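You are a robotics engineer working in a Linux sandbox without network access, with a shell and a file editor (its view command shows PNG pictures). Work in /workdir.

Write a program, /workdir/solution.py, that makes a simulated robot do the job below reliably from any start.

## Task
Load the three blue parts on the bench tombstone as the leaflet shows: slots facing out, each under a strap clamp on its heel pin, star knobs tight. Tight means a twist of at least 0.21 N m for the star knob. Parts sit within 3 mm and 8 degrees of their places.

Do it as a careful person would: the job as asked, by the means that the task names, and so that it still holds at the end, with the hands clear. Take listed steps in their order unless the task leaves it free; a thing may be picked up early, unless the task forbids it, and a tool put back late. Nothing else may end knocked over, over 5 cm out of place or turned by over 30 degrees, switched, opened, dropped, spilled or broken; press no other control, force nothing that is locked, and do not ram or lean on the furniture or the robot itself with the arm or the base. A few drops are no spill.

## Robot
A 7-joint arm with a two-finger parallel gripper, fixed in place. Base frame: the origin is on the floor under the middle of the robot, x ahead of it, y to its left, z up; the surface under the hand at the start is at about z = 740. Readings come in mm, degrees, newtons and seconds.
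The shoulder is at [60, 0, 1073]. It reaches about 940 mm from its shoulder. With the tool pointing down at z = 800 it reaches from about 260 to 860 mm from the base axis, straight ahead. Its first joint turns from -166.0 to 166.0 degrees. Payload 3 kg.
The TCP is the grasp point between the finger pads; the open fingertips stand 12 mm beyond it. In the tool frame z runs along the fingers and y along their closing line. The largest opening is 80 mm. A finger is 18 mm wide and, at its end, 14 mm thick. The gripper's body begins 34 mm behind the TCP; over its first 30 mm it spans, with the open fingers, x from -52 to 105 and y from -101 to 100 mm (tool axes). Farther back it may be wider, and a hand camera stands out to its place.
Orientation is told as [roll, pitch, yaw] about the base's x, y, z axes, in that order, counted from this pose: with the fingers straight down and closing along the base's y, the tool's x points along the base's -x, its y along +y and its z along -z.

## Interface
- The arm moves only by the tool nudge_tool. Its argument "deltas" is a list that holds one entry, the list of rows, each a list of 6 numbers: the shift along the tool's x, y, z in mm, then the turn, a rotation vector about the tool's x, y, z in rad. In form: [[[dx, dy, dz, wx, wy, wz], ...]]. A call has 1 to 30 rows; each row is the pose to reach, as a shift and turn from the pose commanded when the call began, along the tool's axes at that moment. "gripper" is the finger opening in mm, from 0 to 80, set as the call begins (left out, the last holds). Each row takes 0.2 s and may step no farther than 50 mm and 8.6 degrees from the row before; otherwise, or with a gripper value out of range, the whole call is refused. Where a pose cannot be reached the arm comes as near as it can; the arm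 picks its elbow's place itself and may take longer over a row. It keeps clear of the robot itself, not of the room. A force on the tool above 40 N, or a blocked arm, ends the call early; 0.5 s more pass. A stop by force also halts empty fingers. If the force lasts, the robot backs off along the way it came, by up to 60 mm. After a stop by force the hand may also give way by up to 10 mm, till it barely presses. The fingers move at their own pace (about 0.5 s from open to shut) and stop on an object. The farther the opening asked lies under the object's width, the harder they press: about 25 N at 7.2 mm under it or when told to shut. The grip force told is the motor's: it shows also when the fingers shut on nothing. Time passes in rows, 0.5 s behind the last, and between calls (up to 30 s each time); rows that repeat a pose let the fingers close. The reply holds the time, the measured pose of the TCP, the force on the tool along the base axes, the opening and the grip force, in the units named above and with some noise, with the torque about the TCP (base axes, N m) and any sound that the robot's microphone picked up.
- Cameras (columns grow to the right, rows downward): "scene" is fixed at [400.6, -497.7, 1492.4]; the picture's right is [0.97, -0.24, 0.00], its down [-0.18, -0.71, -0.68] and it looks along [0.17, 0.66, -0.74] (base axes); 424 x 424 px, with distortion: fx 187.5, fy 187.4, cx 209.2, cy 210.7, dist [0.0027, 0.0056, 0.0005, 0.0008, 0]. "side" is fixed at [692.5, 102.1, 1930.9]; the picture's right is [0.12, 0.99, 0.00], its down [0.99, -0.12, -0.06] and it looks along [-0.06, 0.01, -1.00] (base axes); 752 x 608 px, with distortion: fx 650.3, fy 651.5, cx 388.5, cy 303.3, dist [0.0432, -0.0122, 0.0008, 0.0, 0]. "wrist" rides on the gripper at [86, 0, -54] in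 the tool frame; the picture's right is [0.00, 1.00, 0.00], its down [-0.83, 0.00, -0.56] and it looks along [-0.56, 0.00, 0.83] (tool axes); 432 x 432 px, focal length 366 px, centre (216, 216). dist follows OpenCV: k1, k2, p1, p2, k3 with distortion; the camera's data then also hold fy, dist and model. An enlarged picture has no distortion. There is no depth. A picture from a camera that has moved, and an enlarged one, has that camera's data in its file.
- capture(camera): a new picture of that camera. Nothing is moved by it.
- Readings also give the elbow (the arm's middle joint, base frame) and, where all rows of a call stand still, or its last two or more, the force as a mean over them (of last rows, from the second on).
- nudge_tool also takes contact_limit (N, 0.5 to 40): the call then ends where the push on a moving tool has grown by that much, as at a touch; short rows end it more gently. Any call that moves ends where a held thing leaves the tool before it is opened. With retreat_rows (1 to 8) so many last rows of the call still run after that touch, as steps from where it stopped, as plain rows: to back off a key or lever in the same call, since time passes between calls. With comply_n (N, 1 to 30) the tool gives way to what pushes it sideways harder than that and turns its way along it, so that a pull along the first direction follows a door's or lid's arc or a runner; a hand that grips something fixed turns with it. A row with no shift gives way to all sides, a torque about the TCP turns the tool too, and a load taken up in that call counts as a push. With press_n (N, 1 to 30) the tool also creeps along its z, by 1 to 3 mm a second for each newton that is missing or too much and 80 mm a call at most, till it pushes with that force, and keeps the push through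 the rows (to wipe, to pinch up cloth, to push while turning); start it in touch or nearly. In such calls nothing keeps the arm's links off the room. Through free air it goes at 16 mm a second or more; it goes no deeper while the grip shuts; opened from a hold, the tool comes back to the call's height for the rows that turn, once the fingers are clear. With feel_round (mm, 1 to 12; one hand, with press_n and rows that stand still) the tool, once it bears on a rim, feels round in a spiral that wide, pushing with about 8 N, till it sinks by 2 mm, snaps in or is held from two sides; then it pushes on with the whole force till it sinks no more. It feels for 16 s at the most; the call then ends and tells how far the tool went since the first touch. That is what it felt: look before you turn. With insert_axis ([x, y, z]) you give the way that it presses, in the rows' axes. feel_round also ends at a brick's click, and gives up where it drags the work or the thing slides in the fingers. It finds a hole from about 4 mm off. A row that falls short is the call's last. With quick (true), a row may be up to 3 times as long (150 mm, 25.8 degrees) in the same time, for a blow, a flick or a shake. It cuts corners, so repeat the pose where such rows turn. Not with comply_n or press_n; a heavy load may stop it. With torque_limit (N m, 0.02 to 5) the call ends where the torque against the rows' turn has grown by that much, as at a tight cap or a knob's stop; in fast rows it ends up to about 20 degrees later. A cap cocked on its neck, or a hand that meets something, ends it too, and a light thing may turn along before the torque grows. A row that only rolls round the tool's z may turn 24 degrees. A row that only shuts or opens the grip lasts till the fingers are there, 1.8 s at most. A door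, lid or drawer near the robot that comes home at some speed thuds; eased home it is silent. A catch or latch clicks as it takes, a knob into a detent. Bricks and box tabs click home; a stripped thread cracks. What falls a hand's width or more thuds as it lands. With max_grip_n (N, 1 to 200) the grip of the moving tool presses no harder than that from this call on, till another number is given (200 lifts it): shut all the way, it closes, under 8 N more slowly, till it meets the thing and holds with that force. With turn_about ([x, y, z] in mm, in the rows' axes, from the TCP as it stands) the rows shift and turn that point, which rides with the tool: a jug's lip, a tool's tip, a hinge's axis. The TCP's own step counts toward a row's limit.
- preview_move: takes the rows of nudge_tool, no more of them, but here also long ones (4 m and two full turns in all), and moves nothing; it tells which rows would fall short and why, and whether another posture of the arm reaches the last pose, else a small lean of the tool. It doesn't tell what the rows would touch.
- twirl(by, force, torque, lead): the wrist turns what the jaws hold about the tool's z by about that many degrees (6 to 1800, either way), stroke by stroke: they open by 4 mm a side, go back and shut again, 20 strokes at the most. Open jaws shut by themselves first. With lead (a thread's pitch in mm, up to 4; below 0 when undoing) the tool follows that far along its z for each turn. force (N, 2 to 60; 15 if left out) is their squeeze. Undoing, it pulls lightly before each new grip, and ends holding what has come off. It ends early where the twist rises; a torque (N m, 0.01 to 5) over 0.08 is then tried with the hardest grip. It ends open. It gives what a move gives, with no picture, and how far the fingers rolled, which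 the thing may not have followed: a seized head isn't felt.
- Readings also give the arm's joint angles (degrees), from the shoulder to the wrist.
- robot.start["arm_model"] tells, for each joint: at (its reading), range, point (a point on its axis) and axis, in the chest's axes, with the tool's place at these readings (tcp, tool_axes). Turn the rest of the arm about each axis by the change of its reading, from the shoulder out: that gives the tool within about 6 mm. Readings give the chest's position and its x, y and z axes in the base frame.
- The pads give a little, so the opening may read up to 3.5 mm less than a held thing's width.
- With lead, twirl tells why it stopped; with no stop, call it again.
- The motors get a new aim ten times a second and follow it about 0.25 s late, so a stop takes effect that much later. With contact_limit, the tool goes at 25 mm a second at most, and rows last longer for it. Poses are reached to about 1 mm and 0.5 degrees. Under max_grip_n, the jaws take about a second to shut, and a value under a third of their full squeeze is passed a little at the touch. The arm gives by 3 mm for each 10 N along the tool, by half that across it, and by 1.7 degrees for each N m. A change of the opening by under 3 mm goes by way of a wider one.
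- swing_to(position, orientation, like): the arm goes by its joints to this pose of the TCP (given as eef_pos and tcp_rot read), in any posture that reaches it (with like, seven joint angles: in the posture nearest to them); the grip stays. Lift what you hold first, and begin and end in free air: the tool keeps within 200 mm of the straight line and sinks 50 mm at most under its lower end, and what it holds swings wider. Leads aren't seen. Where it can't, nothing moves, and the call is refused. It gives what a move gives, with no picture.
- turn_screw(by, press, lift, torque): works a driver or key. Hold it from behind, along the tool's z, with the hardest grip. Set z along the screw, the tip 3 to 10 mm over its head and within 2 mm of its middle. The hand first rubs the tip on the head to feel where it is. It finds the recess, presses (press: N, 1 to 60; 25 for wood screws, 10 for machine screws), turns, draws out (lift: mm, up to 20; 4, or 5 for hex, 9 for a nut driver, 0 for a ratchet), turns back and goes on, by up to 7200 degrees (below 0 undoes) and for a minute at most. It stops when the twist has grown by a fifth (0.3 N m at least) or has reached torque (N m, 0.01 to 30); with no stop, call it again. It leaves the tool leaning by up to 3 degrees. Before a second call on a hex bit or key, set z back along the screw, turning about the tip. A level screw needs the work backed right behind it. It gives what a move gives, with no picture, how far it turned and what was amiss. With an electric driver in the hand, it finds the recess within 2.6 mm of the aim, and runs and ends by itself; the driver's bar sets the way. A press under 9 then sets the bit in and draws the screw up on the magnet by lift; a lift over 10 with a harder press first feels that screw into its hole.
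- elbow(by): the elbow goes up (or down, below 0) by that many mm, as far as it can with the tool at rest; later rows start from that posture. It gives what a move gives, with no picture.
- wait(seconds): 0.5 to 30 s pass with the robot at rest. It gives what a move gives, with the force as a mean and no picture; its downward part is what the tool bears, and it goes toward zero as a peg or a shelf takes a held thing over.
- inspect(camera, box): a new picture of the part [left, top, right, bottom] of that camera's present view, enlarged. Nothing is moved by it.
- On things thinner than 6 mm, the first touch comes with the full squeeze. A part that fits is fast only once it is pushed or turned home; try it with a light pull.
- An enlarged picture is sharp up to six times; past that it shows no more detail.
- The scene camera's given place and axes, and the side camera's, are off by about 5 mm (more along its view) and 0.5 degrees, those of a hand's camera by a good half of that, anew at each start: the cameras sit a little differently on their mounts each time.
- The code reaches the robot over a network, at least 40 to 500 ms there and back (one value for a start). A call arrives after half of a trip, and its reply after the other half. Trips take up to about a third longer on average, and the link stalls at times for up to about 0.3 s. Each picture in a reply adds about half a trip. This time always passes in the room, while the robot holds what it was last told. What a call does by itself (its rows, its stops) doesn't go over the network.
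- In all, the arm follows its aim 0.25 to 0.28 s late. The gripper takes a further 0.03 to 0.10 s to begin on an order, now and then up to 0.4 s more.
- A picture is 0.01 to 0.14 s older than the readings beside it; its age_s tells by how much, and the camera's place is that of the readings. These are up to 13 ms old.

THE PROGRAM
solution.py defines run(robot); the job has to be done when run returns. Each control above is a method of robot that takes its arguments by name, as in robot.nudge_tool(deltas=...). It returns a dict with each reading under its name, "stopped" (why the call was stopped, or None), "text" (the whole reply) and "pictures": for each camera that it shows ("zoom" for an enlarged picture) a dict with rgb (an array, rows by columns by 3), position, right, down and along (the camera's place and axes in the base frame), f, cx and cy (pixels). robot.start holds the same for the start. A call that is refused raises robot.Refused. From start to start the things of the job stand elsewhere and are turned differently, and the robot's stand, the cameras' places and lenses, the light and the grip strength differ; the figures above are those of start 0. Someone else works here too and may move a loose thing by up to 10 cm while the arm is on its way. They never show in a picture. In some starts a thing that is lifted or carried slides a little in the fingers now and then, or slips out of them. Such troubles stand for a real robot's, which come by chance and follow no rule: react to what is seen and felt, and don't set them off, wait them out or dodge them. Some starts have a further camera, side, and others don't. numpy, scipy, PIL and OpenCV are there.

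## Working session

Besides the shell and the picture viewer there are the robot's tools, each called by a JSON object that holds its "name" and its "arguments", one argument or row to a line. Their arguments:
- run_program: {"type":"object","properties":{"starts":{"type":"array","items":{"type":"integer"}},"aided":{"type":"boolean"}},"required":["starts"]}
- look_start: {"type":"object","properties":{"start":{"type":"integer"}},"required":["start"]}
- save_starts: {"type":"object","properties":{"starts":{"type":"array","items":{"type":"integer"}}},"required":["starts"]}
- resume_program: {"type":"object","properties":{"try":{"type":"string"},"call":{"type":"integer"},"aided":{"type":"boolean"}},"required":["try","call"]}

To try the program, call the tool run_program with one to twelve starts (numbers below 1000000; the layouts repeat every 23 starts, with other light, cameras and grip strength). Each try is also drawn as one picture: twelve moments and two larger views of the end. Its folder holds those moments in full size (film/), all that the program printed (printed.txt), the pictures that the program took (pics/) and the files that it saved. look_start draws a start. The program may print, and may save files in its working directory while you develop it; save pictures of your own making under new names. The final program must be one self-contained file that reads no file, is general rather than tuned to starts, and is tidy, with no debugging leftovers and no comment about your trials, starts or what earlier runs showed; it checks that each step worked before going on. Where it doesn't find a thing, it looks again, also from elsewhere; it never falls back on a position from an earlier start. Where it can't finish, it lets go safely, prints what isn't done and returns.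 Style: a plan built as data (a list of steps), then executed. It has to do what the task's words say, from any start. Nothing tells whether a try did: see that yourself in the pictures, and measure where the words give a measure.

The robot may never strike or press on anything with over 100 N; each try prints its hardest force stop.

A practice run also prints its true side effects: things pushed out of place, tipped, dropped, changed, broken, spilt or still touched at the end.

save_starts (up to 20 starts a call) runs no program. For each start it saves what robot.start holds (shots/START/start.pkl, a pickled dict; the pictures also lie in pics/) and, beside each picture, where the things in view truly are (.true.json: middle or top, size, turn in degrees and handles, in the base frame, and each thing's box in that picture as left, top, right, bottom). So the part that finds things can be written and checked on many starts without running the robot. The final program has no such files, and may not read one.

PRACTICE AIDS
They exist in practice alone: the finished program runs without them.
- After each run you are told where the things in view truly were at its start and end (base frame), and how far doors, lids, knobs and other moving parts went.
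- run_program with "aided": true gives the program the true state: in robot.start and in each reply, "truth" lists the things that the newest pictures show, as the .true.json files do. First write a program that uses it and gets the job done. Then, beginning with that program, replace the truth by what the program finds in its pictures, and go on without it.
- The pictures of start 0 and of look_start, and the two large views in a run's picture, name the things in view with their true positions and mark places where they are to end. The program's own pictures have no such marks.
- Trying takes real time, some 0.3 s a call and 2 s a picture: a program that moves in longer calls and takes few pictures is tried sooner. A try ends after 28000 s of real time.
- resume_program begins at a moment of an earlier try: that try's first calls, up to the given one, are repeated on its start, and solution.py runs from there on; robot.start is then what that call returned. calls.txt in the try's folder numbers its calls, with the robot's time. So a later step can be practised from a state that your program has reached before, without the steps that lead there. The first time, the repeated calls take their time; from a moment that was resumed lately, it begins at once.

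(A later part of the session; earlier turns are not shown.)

```bash
cd /workdir && ls -la . src && cat build.py src/dev.py
```

```text
.:
total 112
drwxr-xr-x  8 agent agent  4096 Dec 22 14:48 .
drwxr-xr-x 22 root  root   4096 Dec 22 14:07 ..
-rw-r--r--  1 agent agent  1091 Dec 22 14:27 P0.pkl
-rw-r--r--  1 agent agent  2441 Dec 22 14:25 ba0.py
-rw-r--r--  1 agent agent  5077 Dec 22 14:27 ba1.py
-rw-r--r--  1 agent agent  2899 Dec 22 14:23 base.py
-rw-r--r--  1 agent agent   371 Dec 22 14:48 build.py
-rw-r--r--  1 agent agent 27395 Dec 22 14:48 lib.py
-rw-r--r--  1 agent agent   935 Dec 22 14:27 m1.py
-rw-r--r--  1 agent agent   698 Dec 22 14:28 m2.py
-rw-r--r--  1 agent agent   897 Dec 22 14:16 mont.py
drwxr-xr-x  2 agent agent  4096 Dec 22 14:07 pics
drwxr-xr-x 10 agent agent  4096 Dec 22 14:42 runs
drwxr-xr-x 32 agent agent  4096 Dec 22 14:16 shots
-rw-r--r--  1 agent agent  1204 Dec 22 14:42 solution.py
drwxr-xr-x  2 agent agent  4096 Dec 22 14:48 src
drwxr-xr-x  3 agent agent  4096 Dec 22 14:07 start0
-rw-r--r--  1 agent agent  1207 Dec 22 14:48 t1.py
-rw-r--r--  1 agent agent  1215 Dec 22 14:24 tools.py
drwxr-xr-x  2 agent agent  4096 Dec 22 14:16 v

src:
total 44
drwxr-xr-x 2 agent agent  4096 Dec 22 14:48 .
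drwxr-xr-x 8 agent agent  4096 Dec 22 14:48 ..
-rw-r--r-- 1 agent agent   702 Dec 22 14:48 dev.py
-rw-r--r-- 1 agent agent  7676 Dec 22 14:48 s1_geometry.py
-rw-r--r-- 1 agent agent  6747 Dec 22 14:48 s2_arm.py
-rw-r--r-- 1 agent agent 12972 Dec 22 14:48 s3_camera.py
import sys,glob
# build.py [dev] [extra files...]
parts=sorted(glob.glob('/workdir/src/s[0-9]_*.py'))
s=''.join(open(p).read() for p in parts)
open('/workdir/lib.py','w').write(s)
for p in sys.argv[2:]: s+='\n\n'+open(p).read()
if len(sys.argv)>1 and sys.argv[1]=='dev': s+=open('/workdir/src/dev.py').read()
if len(sys.argv)>1: open('/workdir/solution.py','w').write(s)


# ==== development only: record every call for offline replay ====
import pickle as _pickle, time as _time
_run = run
class _Recorder:
    def __init__(self, robot):
        self._r = robot; self.start = robot.start; self.Refused = robot.Refused
        self._f = open('rec.pkl', 'wb'); self._put(('start', {}, robot.start))
    def _put(self, x):
        _pickle.dump(x, self._f); self._f.flush()
    def __getattr__(self, name):
        def f(**kw):
            try: r = getattr(self._r, name)(**kw)
            except self.Refused as e:
                self._put((name, kw, str(e))); raise
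            self._put((name, kw, r)); return r
        return f
def run(robot):
    _run(_Recorder(robot))
```

```bash
cd /workdir && cat src/s1_geometry.py src/s2_arm.py
```

```text
"""Load three blue parts on the bench tombstone: parts, heel pins, strap clamps, star knobs.

Everything is found with the wrist camera, by fitting known shapes to its pictures.
Lengths are in mm and angles in degrees. A pose is a 4 x 4 matrix.
"""
from dataclasses import dataclass, field

import cv2
import numpy as np
from scipy.ndimage import map_coordinates
from scipy.spatial.transform import Rotation


class Trouble(Exception):
    """Something did not go as planned; the caller may look again and retry."""


# ---------------------------------------------------------------- poses and boxes

X, Y, Z = np.eye(3)


def pose(rotation=None, position=(0, 0, 0)):
    T = np.eye(4)
    if rotation is not None:
        T[:3, :3] = rotation
    T[:3, 3] = position
    return T


def shift(*position):
    return pose(None, np.ravel(position))


def turn(axis, degrees=1.0):
    return pose(Rotation.from_rotvec(np.radians(degrees) * np.asarray(axis, float)).as_matrix())


def inverse(T):
    return np.linalg.inv(T)


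def moved(T, points):
    return np.asarray(points, float) @ T[:3, :3].T + T[:3, 3]


def turned_in_place(T, rotation):
    """T turned about its own origin by a rotation given in the outer frame."""
    return pose(rotation[:3, :3] @ T[:3, :3], T[:3, 3])


def rotation_vector(R):
    return Rotation.from_matrix(R[..., :3, :3]).as_rotvec(degrees=True)


def unit(v):
    return v / np.maximum(np.linalg.norm(v, axis=-1, keepdims=True), 1e-9)


def angle_between(a, b):
    return np.degrees(np.arccos(np.clip(np.sum(unit(a) * unit(b), -1), -1, 1)))


def swing_onto(a, b):
    """The shortest rotation that takes direction a to direction b."""
    axis = np.cross(a, b)
    if np.linalg.norm(axis) < 1e-6:
        axis = np.cross(a, X if abs(a[0]) < 0.7 else Y)
    return turn(unit(axis), angle_between(a, b))


def heading(v):
    return np.degrees(np.arctan2(v[1], v[0]))


def distance(A, B):
    return float(np.linalg.norm(A[:3, 3] - B[:3, 3]))


def between(A, B, share):
    rotation = turn(rotation_vector(B[:3, :3] @ A[:3, :3].T), share)
    return shift(share * (B[:3, 3] - A[:3, 3])) @ turned_in_place(A, rotation)


CORNERS = np.array([[x, y, z] for x in (-1, 1) for y in (-1, 1) for z in (-1, 1)], float)


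class Boxes:
    """Oriented boxes: frames (..., n, 4, 4) and half sizes (n, 3)."""

    def __init__(self, frames=np.zeros((0, 4, 4)), halves=np.zeros((0, 3))):
        self.frames, self.halves = frames, halves

    @staticmethod
    def spanning(*spans):
        """Boxes from rows of (x0, x1, y0, y1, z0, z1)."""
        spans = np.array(spans, float).reshape(-1, 3, 2)
        return Boxes(np.array([shift(s.mean(1)) for s in spans]), np.abs(spans[..., 1] - spans[..., 0]) / 2)

    def __add__(self, other):
        return Boxes(np.concatenate([self.frames, other.frames], -3), np.concatenate([self.halves, other.halves]))

    def __getitem__(self, index):
        return Boxes(self.frames[..., index, :, :], self.halves[index])

    def at(self, T):
        return Boxes(T[..., None, :, :] @ self.frames, self.halves)

    def grown(self, margin):
        return Boxes(self.frames, self.halves + margin)

    def corners(self):
        local = CORNERS * self.halves[:, None]
        return local @ np.swapaxes(self.frames[..., :3, :3], -1, -2) + self.frames[..., None, :3, 3]

    def gaps(self, others, enough=40.0):
        """For each box, a lower bound of its distance to the nearest of the others."""
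        frames = self.frames.reshape(-1, 4, 4)
        halves = np.broadcast_to(self.halves, self.frames.shape[:-2] + (3,)).reshape(-1, 3)
        result = np.full(len(frames), enough)
        for frame, half in zip(others.frames, others.halves):
            offset = (frames[:, :3, 3] - frame[:3, 3]) @ frame[:3, :3]
            outside = np.linalg.norm(np.maximum(np.abs(offset) - half, 0), axis=1)
            near = np.flatnonzero(outside - np.linalg.norm(halves, axis=1) < result)
            if not len(near):
                continue
            own = np.swapaxes(frames[near, :3, :3], 1, 2) @ frame[:3, :3]
            crossed = unit(np.cross(own[:, :, None], np.eye(3)).reshape(-1, 9, 3) + 1e-6 * Z)
            axes = np.concatenate([np.broadcast_to(np.eye(3), own.shape), own, crossed], 1)
            apart = np.abs(axes @ offset[near, :, None])[..., 0] - np.abs(axes) @ half
            apart -= (np.abs(axes @ np.swapaxes(own, 1, 2)) @ halves[near, :, None])[..., 0]
            result[near] = np.minimum(result[near], apart.max(1))
        return result.reshape(self.frames.shape[:-2])

    def entries(self, origin, targets):
        """Where the lines from origin (0) through the targets (1) first enter a box."""
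        if not len(self.halves):
            return np.full(len(targets), np.inf)
        axes = self.frames[:, :3, :3]
        start = (origin - self.frames[:, None, :3, 3]) @ axes
        way = (targets - origin) @ axes + 1e-9
        low, high = (-self.halves[:, None] - start) / way, (self.halves[:, None] - start) / way
        enter, leave = np.minimum(low, high).max(2), np.maximum(low, high).min(2)
        return np.where((enter < leave) & (enter > 0), enter, np.inf).min(0)


def ring(radius, z, count=24):
    angles = np.linspace(0, 2 * np.pi, count, endpoint=False)
    return np.c_[radius * np.cos(angles), radius * np.sin(angles), np.full(count, z)]


def lathe(*profile):
    return np.vstack([ring(radius, z) for radius, z in profile])


def extruded(half_width, *profile):
    return np.array([[x, y, z] for x in (-half_width, half_width) for y, z in profile], float)


# ---------------------------------------------------------------- the hand

DOWN = pose(np.diag([-1.0, 1.0, -1.0]))
CAMERA_MOUNT = pose(np.array([[0, 1, 0], [-0.8272, 0, -0.5619], [-0.5619, 0, 0.8272]]).T, (86, 0, -54))
CAMERA_PITCH = 34.2
FINGERTIP = 12.0
FULL_OPENING = 80.0
HAND_BODY = (Boxes.spanning((-21, 21, -101, 101, -50, -34), (-32, 32, -104, 104, -126, -50),
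                            (-52, -20, -17, 17, -77, -37), (30, 80, -6, 6, -96, -60),
                            (-46, 46, -46, 46, -265, -100), (-45, 45, -102, -40, -148, -102))
             + Boxes.spanning((-16, 16, -16, 16, -25, 5)).at(CAMERA_MOUNT))


def fingers(opening):
    spans = []
    for side in (-1, 1):
        inner = side * opening / 2
        spans += [(-9.5, 9.5, inner, inner + side * 14, -12, FINGERTIP),
                  (-10.5, 10.5, inner + side * 5, inner + side * 26, -36, -12)]
    return Boxes.spanning(*spans)


# ---------------------------------------------------------------- the bench
# The bench frame has its origin on the table under the middle of the tombstone's
# loading face; x runs into the tombstone and z up.

TABLE_HEIGHT = 740.0
STATIONS = (90.0, 0.0, -90.0)
BLOCK_TOP, LEDGE_TOP, DOWEL_TOP, STUD_TOP = 147.0, 58.0, 72.0, 186.0
DOWEL_X, STUD_X, HOLE_X = -14.7, 15.8, 45.8

BLOCK = Boxes.spanning((0, 65.6, -134.4, 134.4, 0, BLOCK_TOP))
LEDGE = Boxes.spanning((-36, 0, -134.4, 134.4, 0, LEDGE_TOP))
PLATE = Boxes.spanning((-61, 89.6, -150.6, 150.6, 0, 38))
DARK_PLATES = Boxes.spanning((-80, 100, -174.8, 174.8, 0, 20), (-80.4, 100, -251.3, -219.6, 0, 21.5),
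                             (-84, 143, 256, 344, 0, 12))
DOWELS = Boxes.spanning(*[(DOWEL_X - 6, DOWEL_X + 6, y - 6, y + 6, LEDGE_TOP, DOWEL_TOP) for y in STATIONS])
STUDS = Boxes.spanning(*[(STUD_X - 4, STUD_X + 4, y - 4, y + 4, BLOCK_TOP, STUD_TOP) for y in STATIONS])
PEGS = Boxes.spanning(*[(x - 6, x + 6, 294, 306, 12, 26) for x in (-40, 30, 100)])
SCREW_HEADS = Boxes.spanning((-56, -45, -141, 141, 38, 42))
FIXTURE = BLOCK + LEDGE + PLATE + DARK_PLATES
TABLE = Boxes.spanning((-2000, 2000, -2000, 2000, -60, 0))


# ---------------------------------------------------------------- the arm

def tool_pose(reading):
    rotation = Rotation.from_euler("xyz", reading["tcp_rot"], degrees=True).as_matrix()
    return pose(rotation @ DOWN[:3, :3], reading["eef_pos"])


class Kinematics:
    """The arm's joints and links, for many postures at once."""

    JOINT_MARGIN = 4.0
    STRAIGHTEST_ELBOW = 36.0

    def __init__(self, start):
        model = start["arm_model"]
        chest = pose(np.array(start["chest axes"]).T, start["chest position"])
        self.rest = np.array(model["at"])
        self.points = moved(chest, model["point"])
        self.axes = unit(np.array(model["axis"]) @ chest[:3, :3].T)
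        self.tool = chest @ pose(np.array(model["tool_axes"]).T, model["tcp"])
        self.shoulder = self.points[1]
        self.low, self.high = (np.array(model["range"]) + [self.JOINT_MARGIN, -self.JOINT_MARGIN]).T
        self.low[3] = self.STRAIGHTEST_ELBOW

    def forward(self, joints):
        """Tool poses, and each joint's point and axis, for postures (n, 7)."""
        T = np.tile(np.eye(4), (len(joints), 1, 1))
        points, axes = [], []
        for point, axis, angles in zip(self.points, self.axes, np.radians(joints - self.rest).T):
            points.append(T[:, :3, :3] @ point + T[:, :3, 3])
            axes.append(T[:, :3, :3] @ axis)
            step = np.tile(np.eye(4), (len(joints), 1, 1))
            step[:, :3, :3] = Rotation.from_rotvec(angles[:, None] * axis).as_matrix()
            step[:, :3, 3] = point - step[:, :3, :3] @ point
            T = T @ step
        return T @ self.tool, np.stack(points, 1), np.stack(axes, 1)

    def solve(self, tools, seeds=None):
        """Postures for tool poses (n, 4, 4), elbow up or near the seeds, and which are reached."""
        if seeds is None:
            bearing = heading((tools[:, :3, 3] - self.shoulder).T)
            upright = tools[:, :3, 1] - tools[:, :3, 2] * (tools[:, 2, 1] / (tools[:, 2, 2] - 1))[:, None]
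            roll = bearing - heading(upright.T) + 90
            middle = (self.low[6] + self.high[6]) / 2
            joints = np.tile([0.0, 25, 0, 100, 0, 55, 0], (len(tools), 1))
            joints[:, 0], joints[:, 6] = bearing, (roll - middle + 180) % 360 - 180 + middle
            rounds, centring = 36, 24
        else:
            joints = np.array(np.broadcast_to(seeds, (len(tools), 7)), float)
            rounds, centring = 14, 0
        for count in range(rounds):
            now, points, axes = self.forward(joints)
            error = np.c_[(tools[:, :3, 3] - now[:, :3, 3]) / 300,
                          np.radians(rotation_vector(tools @ inverse(now)))]
            rates = np.concatenate([np.cross(axes, now[:, None, :3, 3] - points) / 300, axes], 2)
            rates[(joints <= self.low) | (joints >= self.high)] *= 0.15
            spread = rates @ np.linalg.inv(np.swapaxes(rates, 1, 2) @ rates + 1e-4 * np.eye(6))
            wish = np.zeros_like(joints)
            wish[:, 2] = -0.3 * np.radians(joints[:, 2]) * (count < centring)
            step = wish + (spread @ (error - (wish[:, None] @ rates)[:, 0])[..., None])[..., 0]
            step *= np.minimum(1, 0.35 / (np.abs(step).max(1, keepdims=True) + 1e-9))
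            joints = np.clip(joints + np.degrees(step), self.low, self.high)
        return joints, np.abs(error).max(1) < 1e-3

    def links(self, joints):
        """Boxes round the wrist and the forearm."""
        _, points, axes = self.forward(joints)
        frames = np.tile(np.eye(4), (2, len(joints), 1, 1))
        for frame, along in zip(frames, (axes[:, 4], axes[:, 6])):
            frame[:, :3] = np.stack([np.cross(axes[:, 5], along), axes[:, 5], along, points[:, 5]], 2)
        forearm = Boxes.spanning((-52, 52, -52, 128, -130, 52), (-62, 62, -62, 100, -400, -130))
        return forearm.at(frames[0]) + Boxes.spanning((-90, 90, -48, 48, -55, 55)).at(frames[1])


class Arm:
    """The robot's controls, in terms of tool poses."""

    def __init__(self, robot):
        self.robot = robot
        self.kinematics = Kinematics(robot.start)
        self.note(robot.start)
        self.aim = self.tool

    def note(self, reading):
        self.reading = reading
        self.tool = tool_pose(reading)
        self.joints = np.array(reading["joint angles"])
        self.opening = reading["gripper_width"]
        self.stopped = reading["stopped"]

    def swing(self, tool, joints=None):
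        """Go through free air by the joints; this also lands more exactly than a nudge."""
        angles = Rotation.from_matrix(tool[:3, :3] @ DOWN[:3, :3]).as_euler("xyz", degrees=True)
        like = self.joints if joints is None else joints
        try:
            self.note(self.robot.swing_to(position=tool[:3, 3].tolist(), orientation=angles.tolist(),
                                          like=like.tolist()))
        except self.robot.Refused as refusal:
            raise Trouble(f"the arm finds no way ({refusal})") from None
        self.aim = self.tool if self.stopped else tool
        if self.stopped:
            raise Trouble(f"the arm was stopped on its way ({self.stopped})")

    def line(self, tool, step=30.0, rest=0, **options):
        """Go straight to a pose; tell whether the way was free."""
        while True:
            way = inverse(self.aim) @ tool
            whole = np.r_[way[:3, 3], np.radians(rotation_vector(way))]
            count = int(max(np.linalg.norm(whole[:3]) / step, np.linalg.norm(whole[3:]) / 0.1)) + 1
            now = min(count, 30 - rest)
            rows = [(whole * min(k + 1, now) / count).tolist() for k in range(now + rest)]
            self.note(self.robot.nudge_tool(deltas=[rows], **options))
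            self.aim = between(self.aim, tool, now / count)
            if self.stopped or distance(self.aim, self.tool) > 8:
                self.aim = self.tool
                return False
            if now == count:
                return True

    def grip(self, opening):
        self.line(self.aim, rest=2, gripper=float(np.clip(opening, 0, FULL_OPENING)))

    def call(self, control, **arguments):
        """Use a control that leaves the tool in a place of its own choosing."""
        self.note(getattr(self.robot, control)(**arguments))
        self.aim = self.tool
        return self.reading

    def stand(self, rows=3, **options):
        return self.call("nudge_tool", deltas=[[[0.0] * 6] * rows], **options)


def looking_at(point, range_, yaw, slant):
    """The tool pose whose camera sees a point from that far, slanted from straight above."""
    tool = turn(Z, yaw) @ turn(Y, CAMERA_PITCH - slant) @ DOWN
    camera = tool @ CAMERA_MOUNT
    return shift(point - camera[:3, 2] * range_ - camera[:3, 3]) @ tool
```

```bash
cd /workdir && cat src/s3_camera.py && cat t1.py
```

```text
# ---------------------------------------------------------------- pictures

class View:
    """One picture of the wrist camera, with the tool's pose and opening at that time."""

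    def __init__(self, camera, picture, opening):
        self.camera = camera
        self.rgb = picture["rgb"].astype(np.float32)
        self.size = np.array(self.rgb.shape[1::-1])
        self.focal = picture["f"]
        self.centre = np.array([picture["cx"], picture["cy"]])
        axes = Rotation.from_matrix(np.c_[picture["right"], picture["down"], picture["along"]]).as_matrix()
        self.told = pose(axes, picture["position"])
        self.opening = opening
        self.maps = {}
        self.place()

    def place(self):
        """Work out the poses of tool and camera from the present calibration."""
        told = shift(self.camera.bias[:3]) @ turned_in_place(self.told, turn(self.camera.bias[3:]))
        self.tool = told @ inverse(CAMERA_MOUNT)
        self.frame = told @ self.camera.correction
        self.eye = self.frame[:3, 3]
        self.hand = fingers(self.opening).grown(1.5).at(self.tool)

    def local(self, points):
        return (points - self.eye) @ self.frame[:3, :3]

    def project(self, points):
        local = self.local(points)
        return self.centre + self.focal * local[..., :2] / np.maximum(local[..., 2:], 1)

    def rays(self, pixels):
        flat = (np.asarray(pixels, float) - self.centre) / self.focal
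        return np.concatenate([flat, np.ones_like(flat[..., :1])], -1) @ self.frame[:3, :3].T

    def scale(self, point):
        """Pixels per mm at a point."""
        return self.focal / max(self.local(point)[2], 1)

    def shows(self, pixels, border=2):
        return np.all((pixels > border) & (pixels < self.size - border), -1)

    def sees(self, points, boxes):
        """Which points are in the picture with none of the boxes or fingers before them."""
        return self.shows(self.project(points)) & ((boxes + self.hand).entries(self.eye, points) > 0.995)

    def map(self, colour):
        """How much each pixel is of a colour: about 0 on the bare table and 1 on a thing."""
        if colour not in self.maps:
            smooth = cv2.GaussianBlur(self.rgb, (0, 0), 0.6) / self.camera.white
            red, green, blue = np.moveaxis(smooth, 2, 0)
            grey = smooth.mean(2)
            if colour == "dark":
                strength = (1 - grey / np.percentile(grey, 75)) / 0.8
            else:
                excess = {"blue": (blue - np.maximum(red, 0.8 * green)) / 0.9,
                          "red": (red - 1.3 * green + 0.3 * blue) / 1.0,
                          "gold": (np.minimum(green, red) - blue) / 0.5}[colour]
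                strength = excess / (grey + 10)
            self.maps[colour] = strength
        return self.maps[colour]

    def sample(self, image, pixels):
        return map_coordinates(image, [pixels[..., 1] - 0.5, pixels[..., 0] - 0.5], order=1, mode="nearest")

    def edges(self, image, pixels, normals, reach, either_way=False):
        """How far along each normal the image falls most steeply, and by how much."""
        step = max(0.5, reach / 10)
        offsets = np.arange(-np.ceil(reach / step) - 2, np.ceil(reach / step) + 3) * step
        line = pixels[:, None] + offsets[:, None] * normals[:, None]
        aside = normals[:, None, ::-1] * [1, -1]
        profile = self.sample(image, line + aside * np.array([-1, 0, 1])[:, None, None, None]).mean(0)
        fall = profile[:, :-2] - profile[:, 2:]
        if either_way:
            fall = np.abs(fall)
        peaks = (fall[:, 1:-1] >= fall[:, :-2]) & (fall[:, 1:-1] >= fall[:, 2:])
        best = np.argmax(peaks * fall[:, 1:-1] / (1 + (offsets[2:-2] / reach) ** 2), 1) + 1
        rows = np.arange(len(best))
        before, peak, after = fall[rows, best - 1], fall[rows, best], fall[rows, best + 1]
        fine = np.clip(0.5 * (before - after) / np.minimum(before - 2 * peak + after, -1e-6), -1, 1)
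        height = np.where(peaks[rows, best - 1], peak + 0.5 * (before + after), 0)
        return offsets[best + 1] + step * fine, height

    def rates(self, points, normals):
        """How far each point's image moves along its normal per mm that the point moves."""
        local = self.local(points)
        across = np.c_[normals, -np.sum(normals * local[:, :2], 1) / local[:, 2]]
        return self.focal / local[:, 2:] * across @ self.frame[:3, :3].T

    def outline(self, pieces, spacing):
        """Points on the outline of a body made of convex pieces, and the outward normals."""
        hulls = []
        for piece in pieces:
            flat = self.project(piece)
            order = cv2.convexHull(flat.astype(np.float32), returnPoints=False).ravel()
            if len(order) > 2:
                sides = np.roll(flat[order], -1, 0) - flat[order]
                hulls.append((piece[order], flat[order], unit(sides[:, ::-1] * [1, -1]), np.linalg.norm(sides, axis=1)))
        points, normals = [np.zeros((0, 3))], [np.zeros((0, 2))]
        for hull in hulls:
            corners, _, outward, lengths = hull
            ends = np.cumsum(lengths)
            along = np.arange(0.5, min(ends[-1] / spacing, 150)) * max(spacing, ends[-1] / 150)
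            side = np.minimum(np.searchsorted(ends, along), len(ends) - 1)
            share = (ends[side] - along) / np.maximum(lengths[side], 1e-6)
            found = corners[(side + 1) % len(corners)] * (1 - share[:, None]) + corners[side] * share[:, None]
            beyond = self.project(found) + 0.3 * outward[side]
            free = np.ones(len(found), bool)
            for other in hulls:
                if other is not hull:
                    free &= (beyond @ other[2].T - np.sum(other[1] * other[2], 1)).max(1) > 0
            points.append(found[free])
            normals.append(outward[side][free])
        return np.vstack(points), np.vstack(normals)

    def silhouette(self, pieces):
        mask = np.zeros(self.rgb.shape[:2], np.uint8)
        for piece in pieces:
            if self.local(piece)[:, 2].min() > 5:
                hull = cv2.convexHull((self.project(piece) - 0.5).astype(np.float32))
                cv2.fillConvexPoly(mask, np.round(hull * 8).astype(np.int32), 1, shift=3)
        return mask


class Camera:
    """The wrist camera. Its told pose is a little off, both on its mount and in the room."""

    def __init__(self, arm):
        self.arm = arm
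        first = arm.robot.start["pictures"]["wrist"]
        self.focal, self.size = first["f"], first["rgb"].shape[0]
        self.correction = np.eye(4)
        self.bias = np.zeros(6)
        self.white = np.ones(3)
        self.misreadings = []

    def take(self, point=None, span=None):
        """A picture; with a point, one enlarged to about that many mm round it."""
        box = None
        if point is not None:
            local = moved(inverse(self.arm.tool @ CAMERA_MOUNT @ self.correction), point)
            half = int(max(self.focal * span / local[2], self.size / 5) / 2)
            if half < 0.42 * self.size:
                middle = np.clip(self.size / 2 + self.focal * local[:2] / local[2], half, self.size - half)
                box = np.r_[middle - half, middle + half].astype(int).tolist()
        if box:
            picture = self.arm.robot.inspect(camera="wrist", box=box)["pictures"]["zoom"]
        else:
            picture = self.arm.robot.capture(camera="wrist")["pictures"]["wrist"]
        view = View(self, picture, self.arm.opening)
        expected = self.arm.tool @ CAMERA_MOUNT
        self.misreadings.append(np.r_[expected[:3, 3] - view.told[:3, 3], rotation_vector(expected @ inverse(view.told))])
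        return view

    def balance(self, views):
        """Take the room's bias from the tool's readings, and white from the grey bench."""
        self.bias = np.mean(self.misreadings, 0)
        pixels = np.vstack([view.rgb[::4, ::4].reshape(-1, 3) for view in views])
        grey = pixels.mean(1)
        bright = pixels[grey > np.percentile(grey, 50)]
        self.white = np.median(bright / bright.mean(1, keepdims=True), 0)
        for view in views:
            view.maps.clear()
            view.place()


# ---------------------------------------------------------------- finding the tombstone

def guess_bench(view):
    """Match the plan of the tombstone's dark plates with a picture taken from above."""
    cell, cells, half = 5.0, 200, 72
    ray = view.rays(view.centre)
    level = TABLE_HEIGHT + 18
    corner = view.eye + ray * (level - view.eye[2]) / ray[2] - [cell * cells / 2, cell * cells / 2, 0]
    grid = corner + cell * np.stack([*np.meshgrid(np.arange(cells), np.arange(cells)), np.zeros((cells, cells))], -1)
    seen = view.sees(grid.reshape(-1, 3), Boxes()).reshape(cells, cells)
    plan = ((np.clip(view.sample(view.map("dark"), view.project(grid)), 0.1, 0.7) - 0.4) / 0.3 * seen).astype(np.float32)

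    pattern = np.zeros((2 * half + 1, 2 * half + 1), np.float32)
    hidden = Boxes.spanning((-10, 125, -160, 160, 0, 0))
    for boxes, value in ((DARK_PLATES.grown(18), -1), (DARK_PLATES, 1), (PLATE, -1), (LEDGE, 1), (hidden, 0)):
        for corners in boxes.corners():
            low, high = (np.round(c[:2] / cell).astype(int) + half for c in (corners.min(0), corners.max(0)))
            pattern[low[1]:high[1], low[0]:high[0]] = value
    best = (-np.inf, None)
    for yaw in range(-180, 180, 3):
        turned = cv2.warpAffine(pattern, cv2.getRotationMatrix2D((half, half), -yaw, 1), pattern.shape)
        match = cv2.filter2D(plan, -1, turned, borderType=cv2.BORDER_CONSTANT) / np.abs(pattern).sum()
        _, score, _, (column, row) = cv2.minMaxLoc(match)
        if score > best[0]:
            best = (score, shift(*grid[row, column, :2], TABLE_HEIGHT) @ turn(Z, yaw))
    return best


def fixture_marks():
    """Points on the tombstone's sharp edges, outward directions, and which are rims of dark discs."""
    marks = []
    for box, count in ((BLOCK, 24), (PLATE, 10)):
        top = box.corners()[0][[1, 5, 7, 3]]
        for start, end in zip(top, np.roll(top, -1, 0)):
            shares = np.linspace(0.05, 0.95, count if start[0] == end[0] else count // 2)
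            marks += [[*(start + s * (end - start)), *unit(np.cross(end - start, Z)), 0] for s in shares]
    discs = [(HOLE_X, y, BLOCK_TOP, 5.7, 20) for y in STATIONS] + [(-50.2, y, 40.9, 5.3, 10) for y in (-135, -45, 45, 135)]
    for x, y, z, radius, count in discs:
        marks += [[*(out * radius + [x, y, z]), *out, 1] for out in ring(1, 0, count)]
    marks = np.array(marks)
    return marks[:, :3], marks[:, 3:6], marks[:, 6] > 0


def fit_bench(views, bench, reaches, calibrate=False):
    """Fit the bench's pose, and if asked the camera's mount, to the tombstone's edges.

    Returns the pose and the share of the expected edges that were found."""
    camera = views[0].camera
    marks, outward, disc = fixture_marks()
    for reach in reaches:
        rows, misses, weights = [], [], []
        for view in views:
            dark = view.map("dark")
            points = moved(bench, marks)
            along = unit(view.project(moved(bench, marks + 0.1 * np.cross(Z, outward))) - view.project(points))
            normals = along[:, ::-1] * [-1, 1]
            groups = [(points[disc], normals[disc], False, 1.0), (points[~disc], normals[~disc], True, 0.7),
                      (*view.outline(DARK_PLATES.at(bench).corners(), 12), False, 0.3)]
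            for points, normals, either_way, trust in groups:
                seen = view.sees(points, FIXTURE.grown(-0.6).at(bench))
                points, normals = points[seen], normals[seen]
                if not len(points):
                    continue
                miss, height = view.edges(dark, view.project(points), normals, reach, either_way)
                rates = view.rates(points, normals)
                own = -rates @ view.frame[:3, :3]
                spin = np.cross(points - bench[:3, 3], rates)[:, 2:]
                rows.append(np.c_[rates, np.radians(spin), own, np.radians(np.cross(view.local(points), own))])
                misses.append(miss)
                weights.append(trust * (height > 0.06))
        if not rows:
            return bench, 0.0
        rows, misses, weights = np.vstack(rows), np.concatenate(misses), np.concatenate(weights)
        stiffness = np.diag([1e-3, 1e-3, 0.02, 1e-3] + [0.02 if calibrate else 1e9] * 6)
        change = np.zeros(10)
        for _ in range(4):
            weighted = rows.T * weights / (1 + ((misses - rows @ change) / (reach / 4)) ** 2)
            change = np.linalg.solve(weighted @ rows + stiffness, weighted @ misses)
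        bench = shift(change[:3]) @ bench @ turn(Z, change[3])
        camera.correction = camera.correction @ shift(change[4:7]) @ turn(change[7:])
        for view in views:
            view.place()
    return bench, float(np.mean((weights > 0) & (np.abs(misses - rows @ change) < 1)))
from lib import *
import pickle,time
D=pickle.load(open('runs/005_start0/data.pkl','rb'))
class R: start=pickle.load(open('shots/0/start.pkl','rb'))
arm=Arm(R); cam=Camera(arm)
V=[]
for d in D[:15]:
    v=View(cam,d['pic'],80); V.append(v)
    e=tool_pose(dict(eef_pos=d['eef'],tcp_rot=d['rot']))@CAMERA_MOUNT
    cam.misreadings.append(np.r_[e[:3,3]-v.told[:3,3],rotation_vector(e@inverse(v.told))])
cam.balance(V); print(cam.bias.round(2),cam.white)
for i in (0,1,4,11):
    t=time.time(); s,b=guess_bench(V[i]); b2,q=fit_bench([V[i]],b,(10,6,4,3,2)); print(round(s,2),b[:3,3].round(),heading(b[:3,0]).round(),b2[:3,3].round(1),heading(b2[:3,0]).round(1),q,time.time()-t)
for S in (range(15),(0,3,10,5),(1,4,11,12),(2,5,9,12,7)):
    cam.correction=np.eye(4)
    for v in V: v.place()
    b,q=fit_bench([V[i] for i in S],b2,(10,8,6,4,3,2,1.5,1.5),True); print(b[:3,3].round(2),heading(b[:3,0]).round(2),q,cam.correction[:3,3].round(2),rotation_vector(cam.correction).round(2))
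K=arm.kinematics
T=np.array([looking_at(np.array([60+r,0,740.]),540,y,s) for r in (450,600,750) for y in (0,90,180,-90) for s in (0,15)])
t=time.time();q,ok=K.solve(T);print(time.time()-t,ok.reshape(3,4,2).astype(int).tolist())
```

View /workdir/start0/pics/000_side.png

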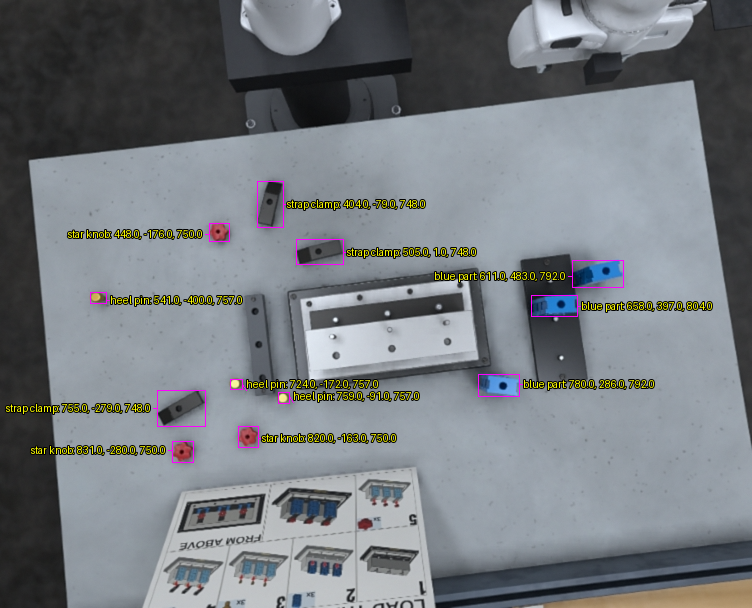

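```bash
cd /workdir && ls v shots/0 shots/0/pics runs runs/009_start0 && python3 -c "
import json
print(json.dumps(json.load(open('shots/3/pics/000_side.true.json')))[:3000])" ; ls shots/3/pics; cat mont.py
```

```text
runs:
003_start0
004_start21
005_start0
006_start1
007_start6
008_start6
009_start0
010_start0

runs/009_start0:
calls.txt
data.pkl
film
film.png
log.txt
pics
printed.txt
solution.py

shots/0:
pics
start.pkl

shots/0/pics:
000_scene.json
000_scene.png
000_scene.true.json
000_side.json
000_side.png
000_side.true.json
000_wrist.json
000_wrist.png
000_wrist.true.json

v:
a.png
b.png
{"time_s": 0.0, "things": [{"name": "blue part", "centre": [666.0, 388.0, 792.0], "size": [52.0, 28.0, 104.0], "yaw": 1.0, "tilt": 0, "foot_top_z": [740.0, 844.0], "box": [258, 132, 294, 185]}, {"name": "heel pin", "centre": [497.0, -427.0, 757.0], "size": [18.0, 18.0, 34.0], "yaw": -110.0, "tilt": 0, "foot_top_z": [740.0, 774.0], "box": [548, 522, 560, 534]}, {"name": "strap clamp", "centre": [688.0, -345.0, 748.0], "size": [26.0, 82.0, 16.0], "yaw": 48.0, "tilt": 0, "foot_top_z": [740.0, 756.0], "box": [558, 403, 607, 423]}, {"name": "blue part", "centre": [650.0, 203.0, 792.0], "size": [52.0, 28.0, 104.0], "yaw": 5.0, "tilt": 0, "foot_top_z": [740.0, 844.0], "box": [326, 199, 357, 246]}, {"name": "heel pin", "centre": [526.0, -159.0, 757.0], "size": [18.0, 18.0, 34.0], "yaw": 118.0, "tilt": 0, "foot_top_z": [740.0, 774.0], "box": [440, 402, 450, 414]}, {"name": "strap clamp", "centre": [459.0, -28.0, 748.0], "size": [26.0, 82.0, 16.0], "yaw": 34.0, "tilt": 0, "foot_top_z": [740.0, 756.0], "box": [341, 377, 388, 399]}, {"name": "blue part", "centre": [478.0, 299.0, 766.0], "size": [52.0, 28.0, 104.0], "yaw": -76.0, "tilt": 90, "foot_top_z": [740.0, 792.0], "box": [236, 231, 256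, 246]}, {"name": "heel pin", "centre": [767.0, 55.0, 757.0], "size": [18.0, 18.0, 34.0], "yaw": -63.0, "tilt": 0, "foot_top_z": [740.0, 774.0], "box": [438, 232, 448, 244]}, {"name": "strap clamp", "centre": [735.0, -461.0, 748.0], "size": [26.0, 82.0, 16.0], "yaw": 80.0, "tilt": 0, "foot_top_z": [740.0, 756.0], "box": [629, 418, 674, 458]}, {"name": "star knob", "centre": [782.0, -244.0, 750.0], "size": [32.0, 32.0, 21.0], "yaw": 122.0, "tilt": 0, "foot_top_z": [740.0, 761.0], "box": [562, 327, 582, 346]}, {"name": "star knob", "centre": [499.0, -224.0, 750.0], "size": [32.0, 32.0, 21.0], "yaw": 97.0, "tilt": 0, "foot_top_z": [740.0, 761.0], "box": [454, 435, 472, 455]}, {"name": "star knob", "centre": [611.0, -184.0, 750.0], "size": [32.0, 32.0, 21.0], "yaw": -133.0, "tilt": 0, "foot_top_z": [740.0, 761.0], "box": [477, 373, 496, 393]}]}
000_scene.json
000_scene.png
000_scene.true.json
000_side.json
000_side.png
000_side.true.json
000_wrist.json
000_wrist.png
000_wrist.true.json
import sys, cv2, numpy as np
def mont(files, out, cols=3, scale=1.0, labels=None):
    ims=[]
    for i,f in enumerate(files):
        im=cv2.imread(f) if isinstance(f,str) else f
        if im is None: im=np.zeros((10,10,3),np.uint8)
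        im=cv2.resize(im,None,fx=scale,fy=scale,interpolation=cv2.INTER_CUBIC if scale>1 else cv2.INTER_AREA)
        lab = labels[i] if labels else (f[-28:] if isinstance(f,str) else str(i))
        cv2.putText(im,lab,(3,14),cv2.FONT_HERSHEY_SIMPLEX,0.45,(0,255,255),1)
        ims.append(im)
    h=max(i.shape[0] for i in ims); w=max(i.shape[1] for i in ims)
    rows=(len(ims)+cols-1)//cols
    M=np.zeros((rows*h,cols*w,3),np.uint8)
    for k,im in enumerate(ims):
        r,c=divmod(k,cols); M[r*h:r*h+im.shape[0],c*w:c*w+im.shape[1]]=im
    cv2.imwrite(out,M)
if __name__=='__main__':
    mont(sys.argv[4:],sys.argv[1],int(sys.argv[2]),float(sys.argv[3]))
```

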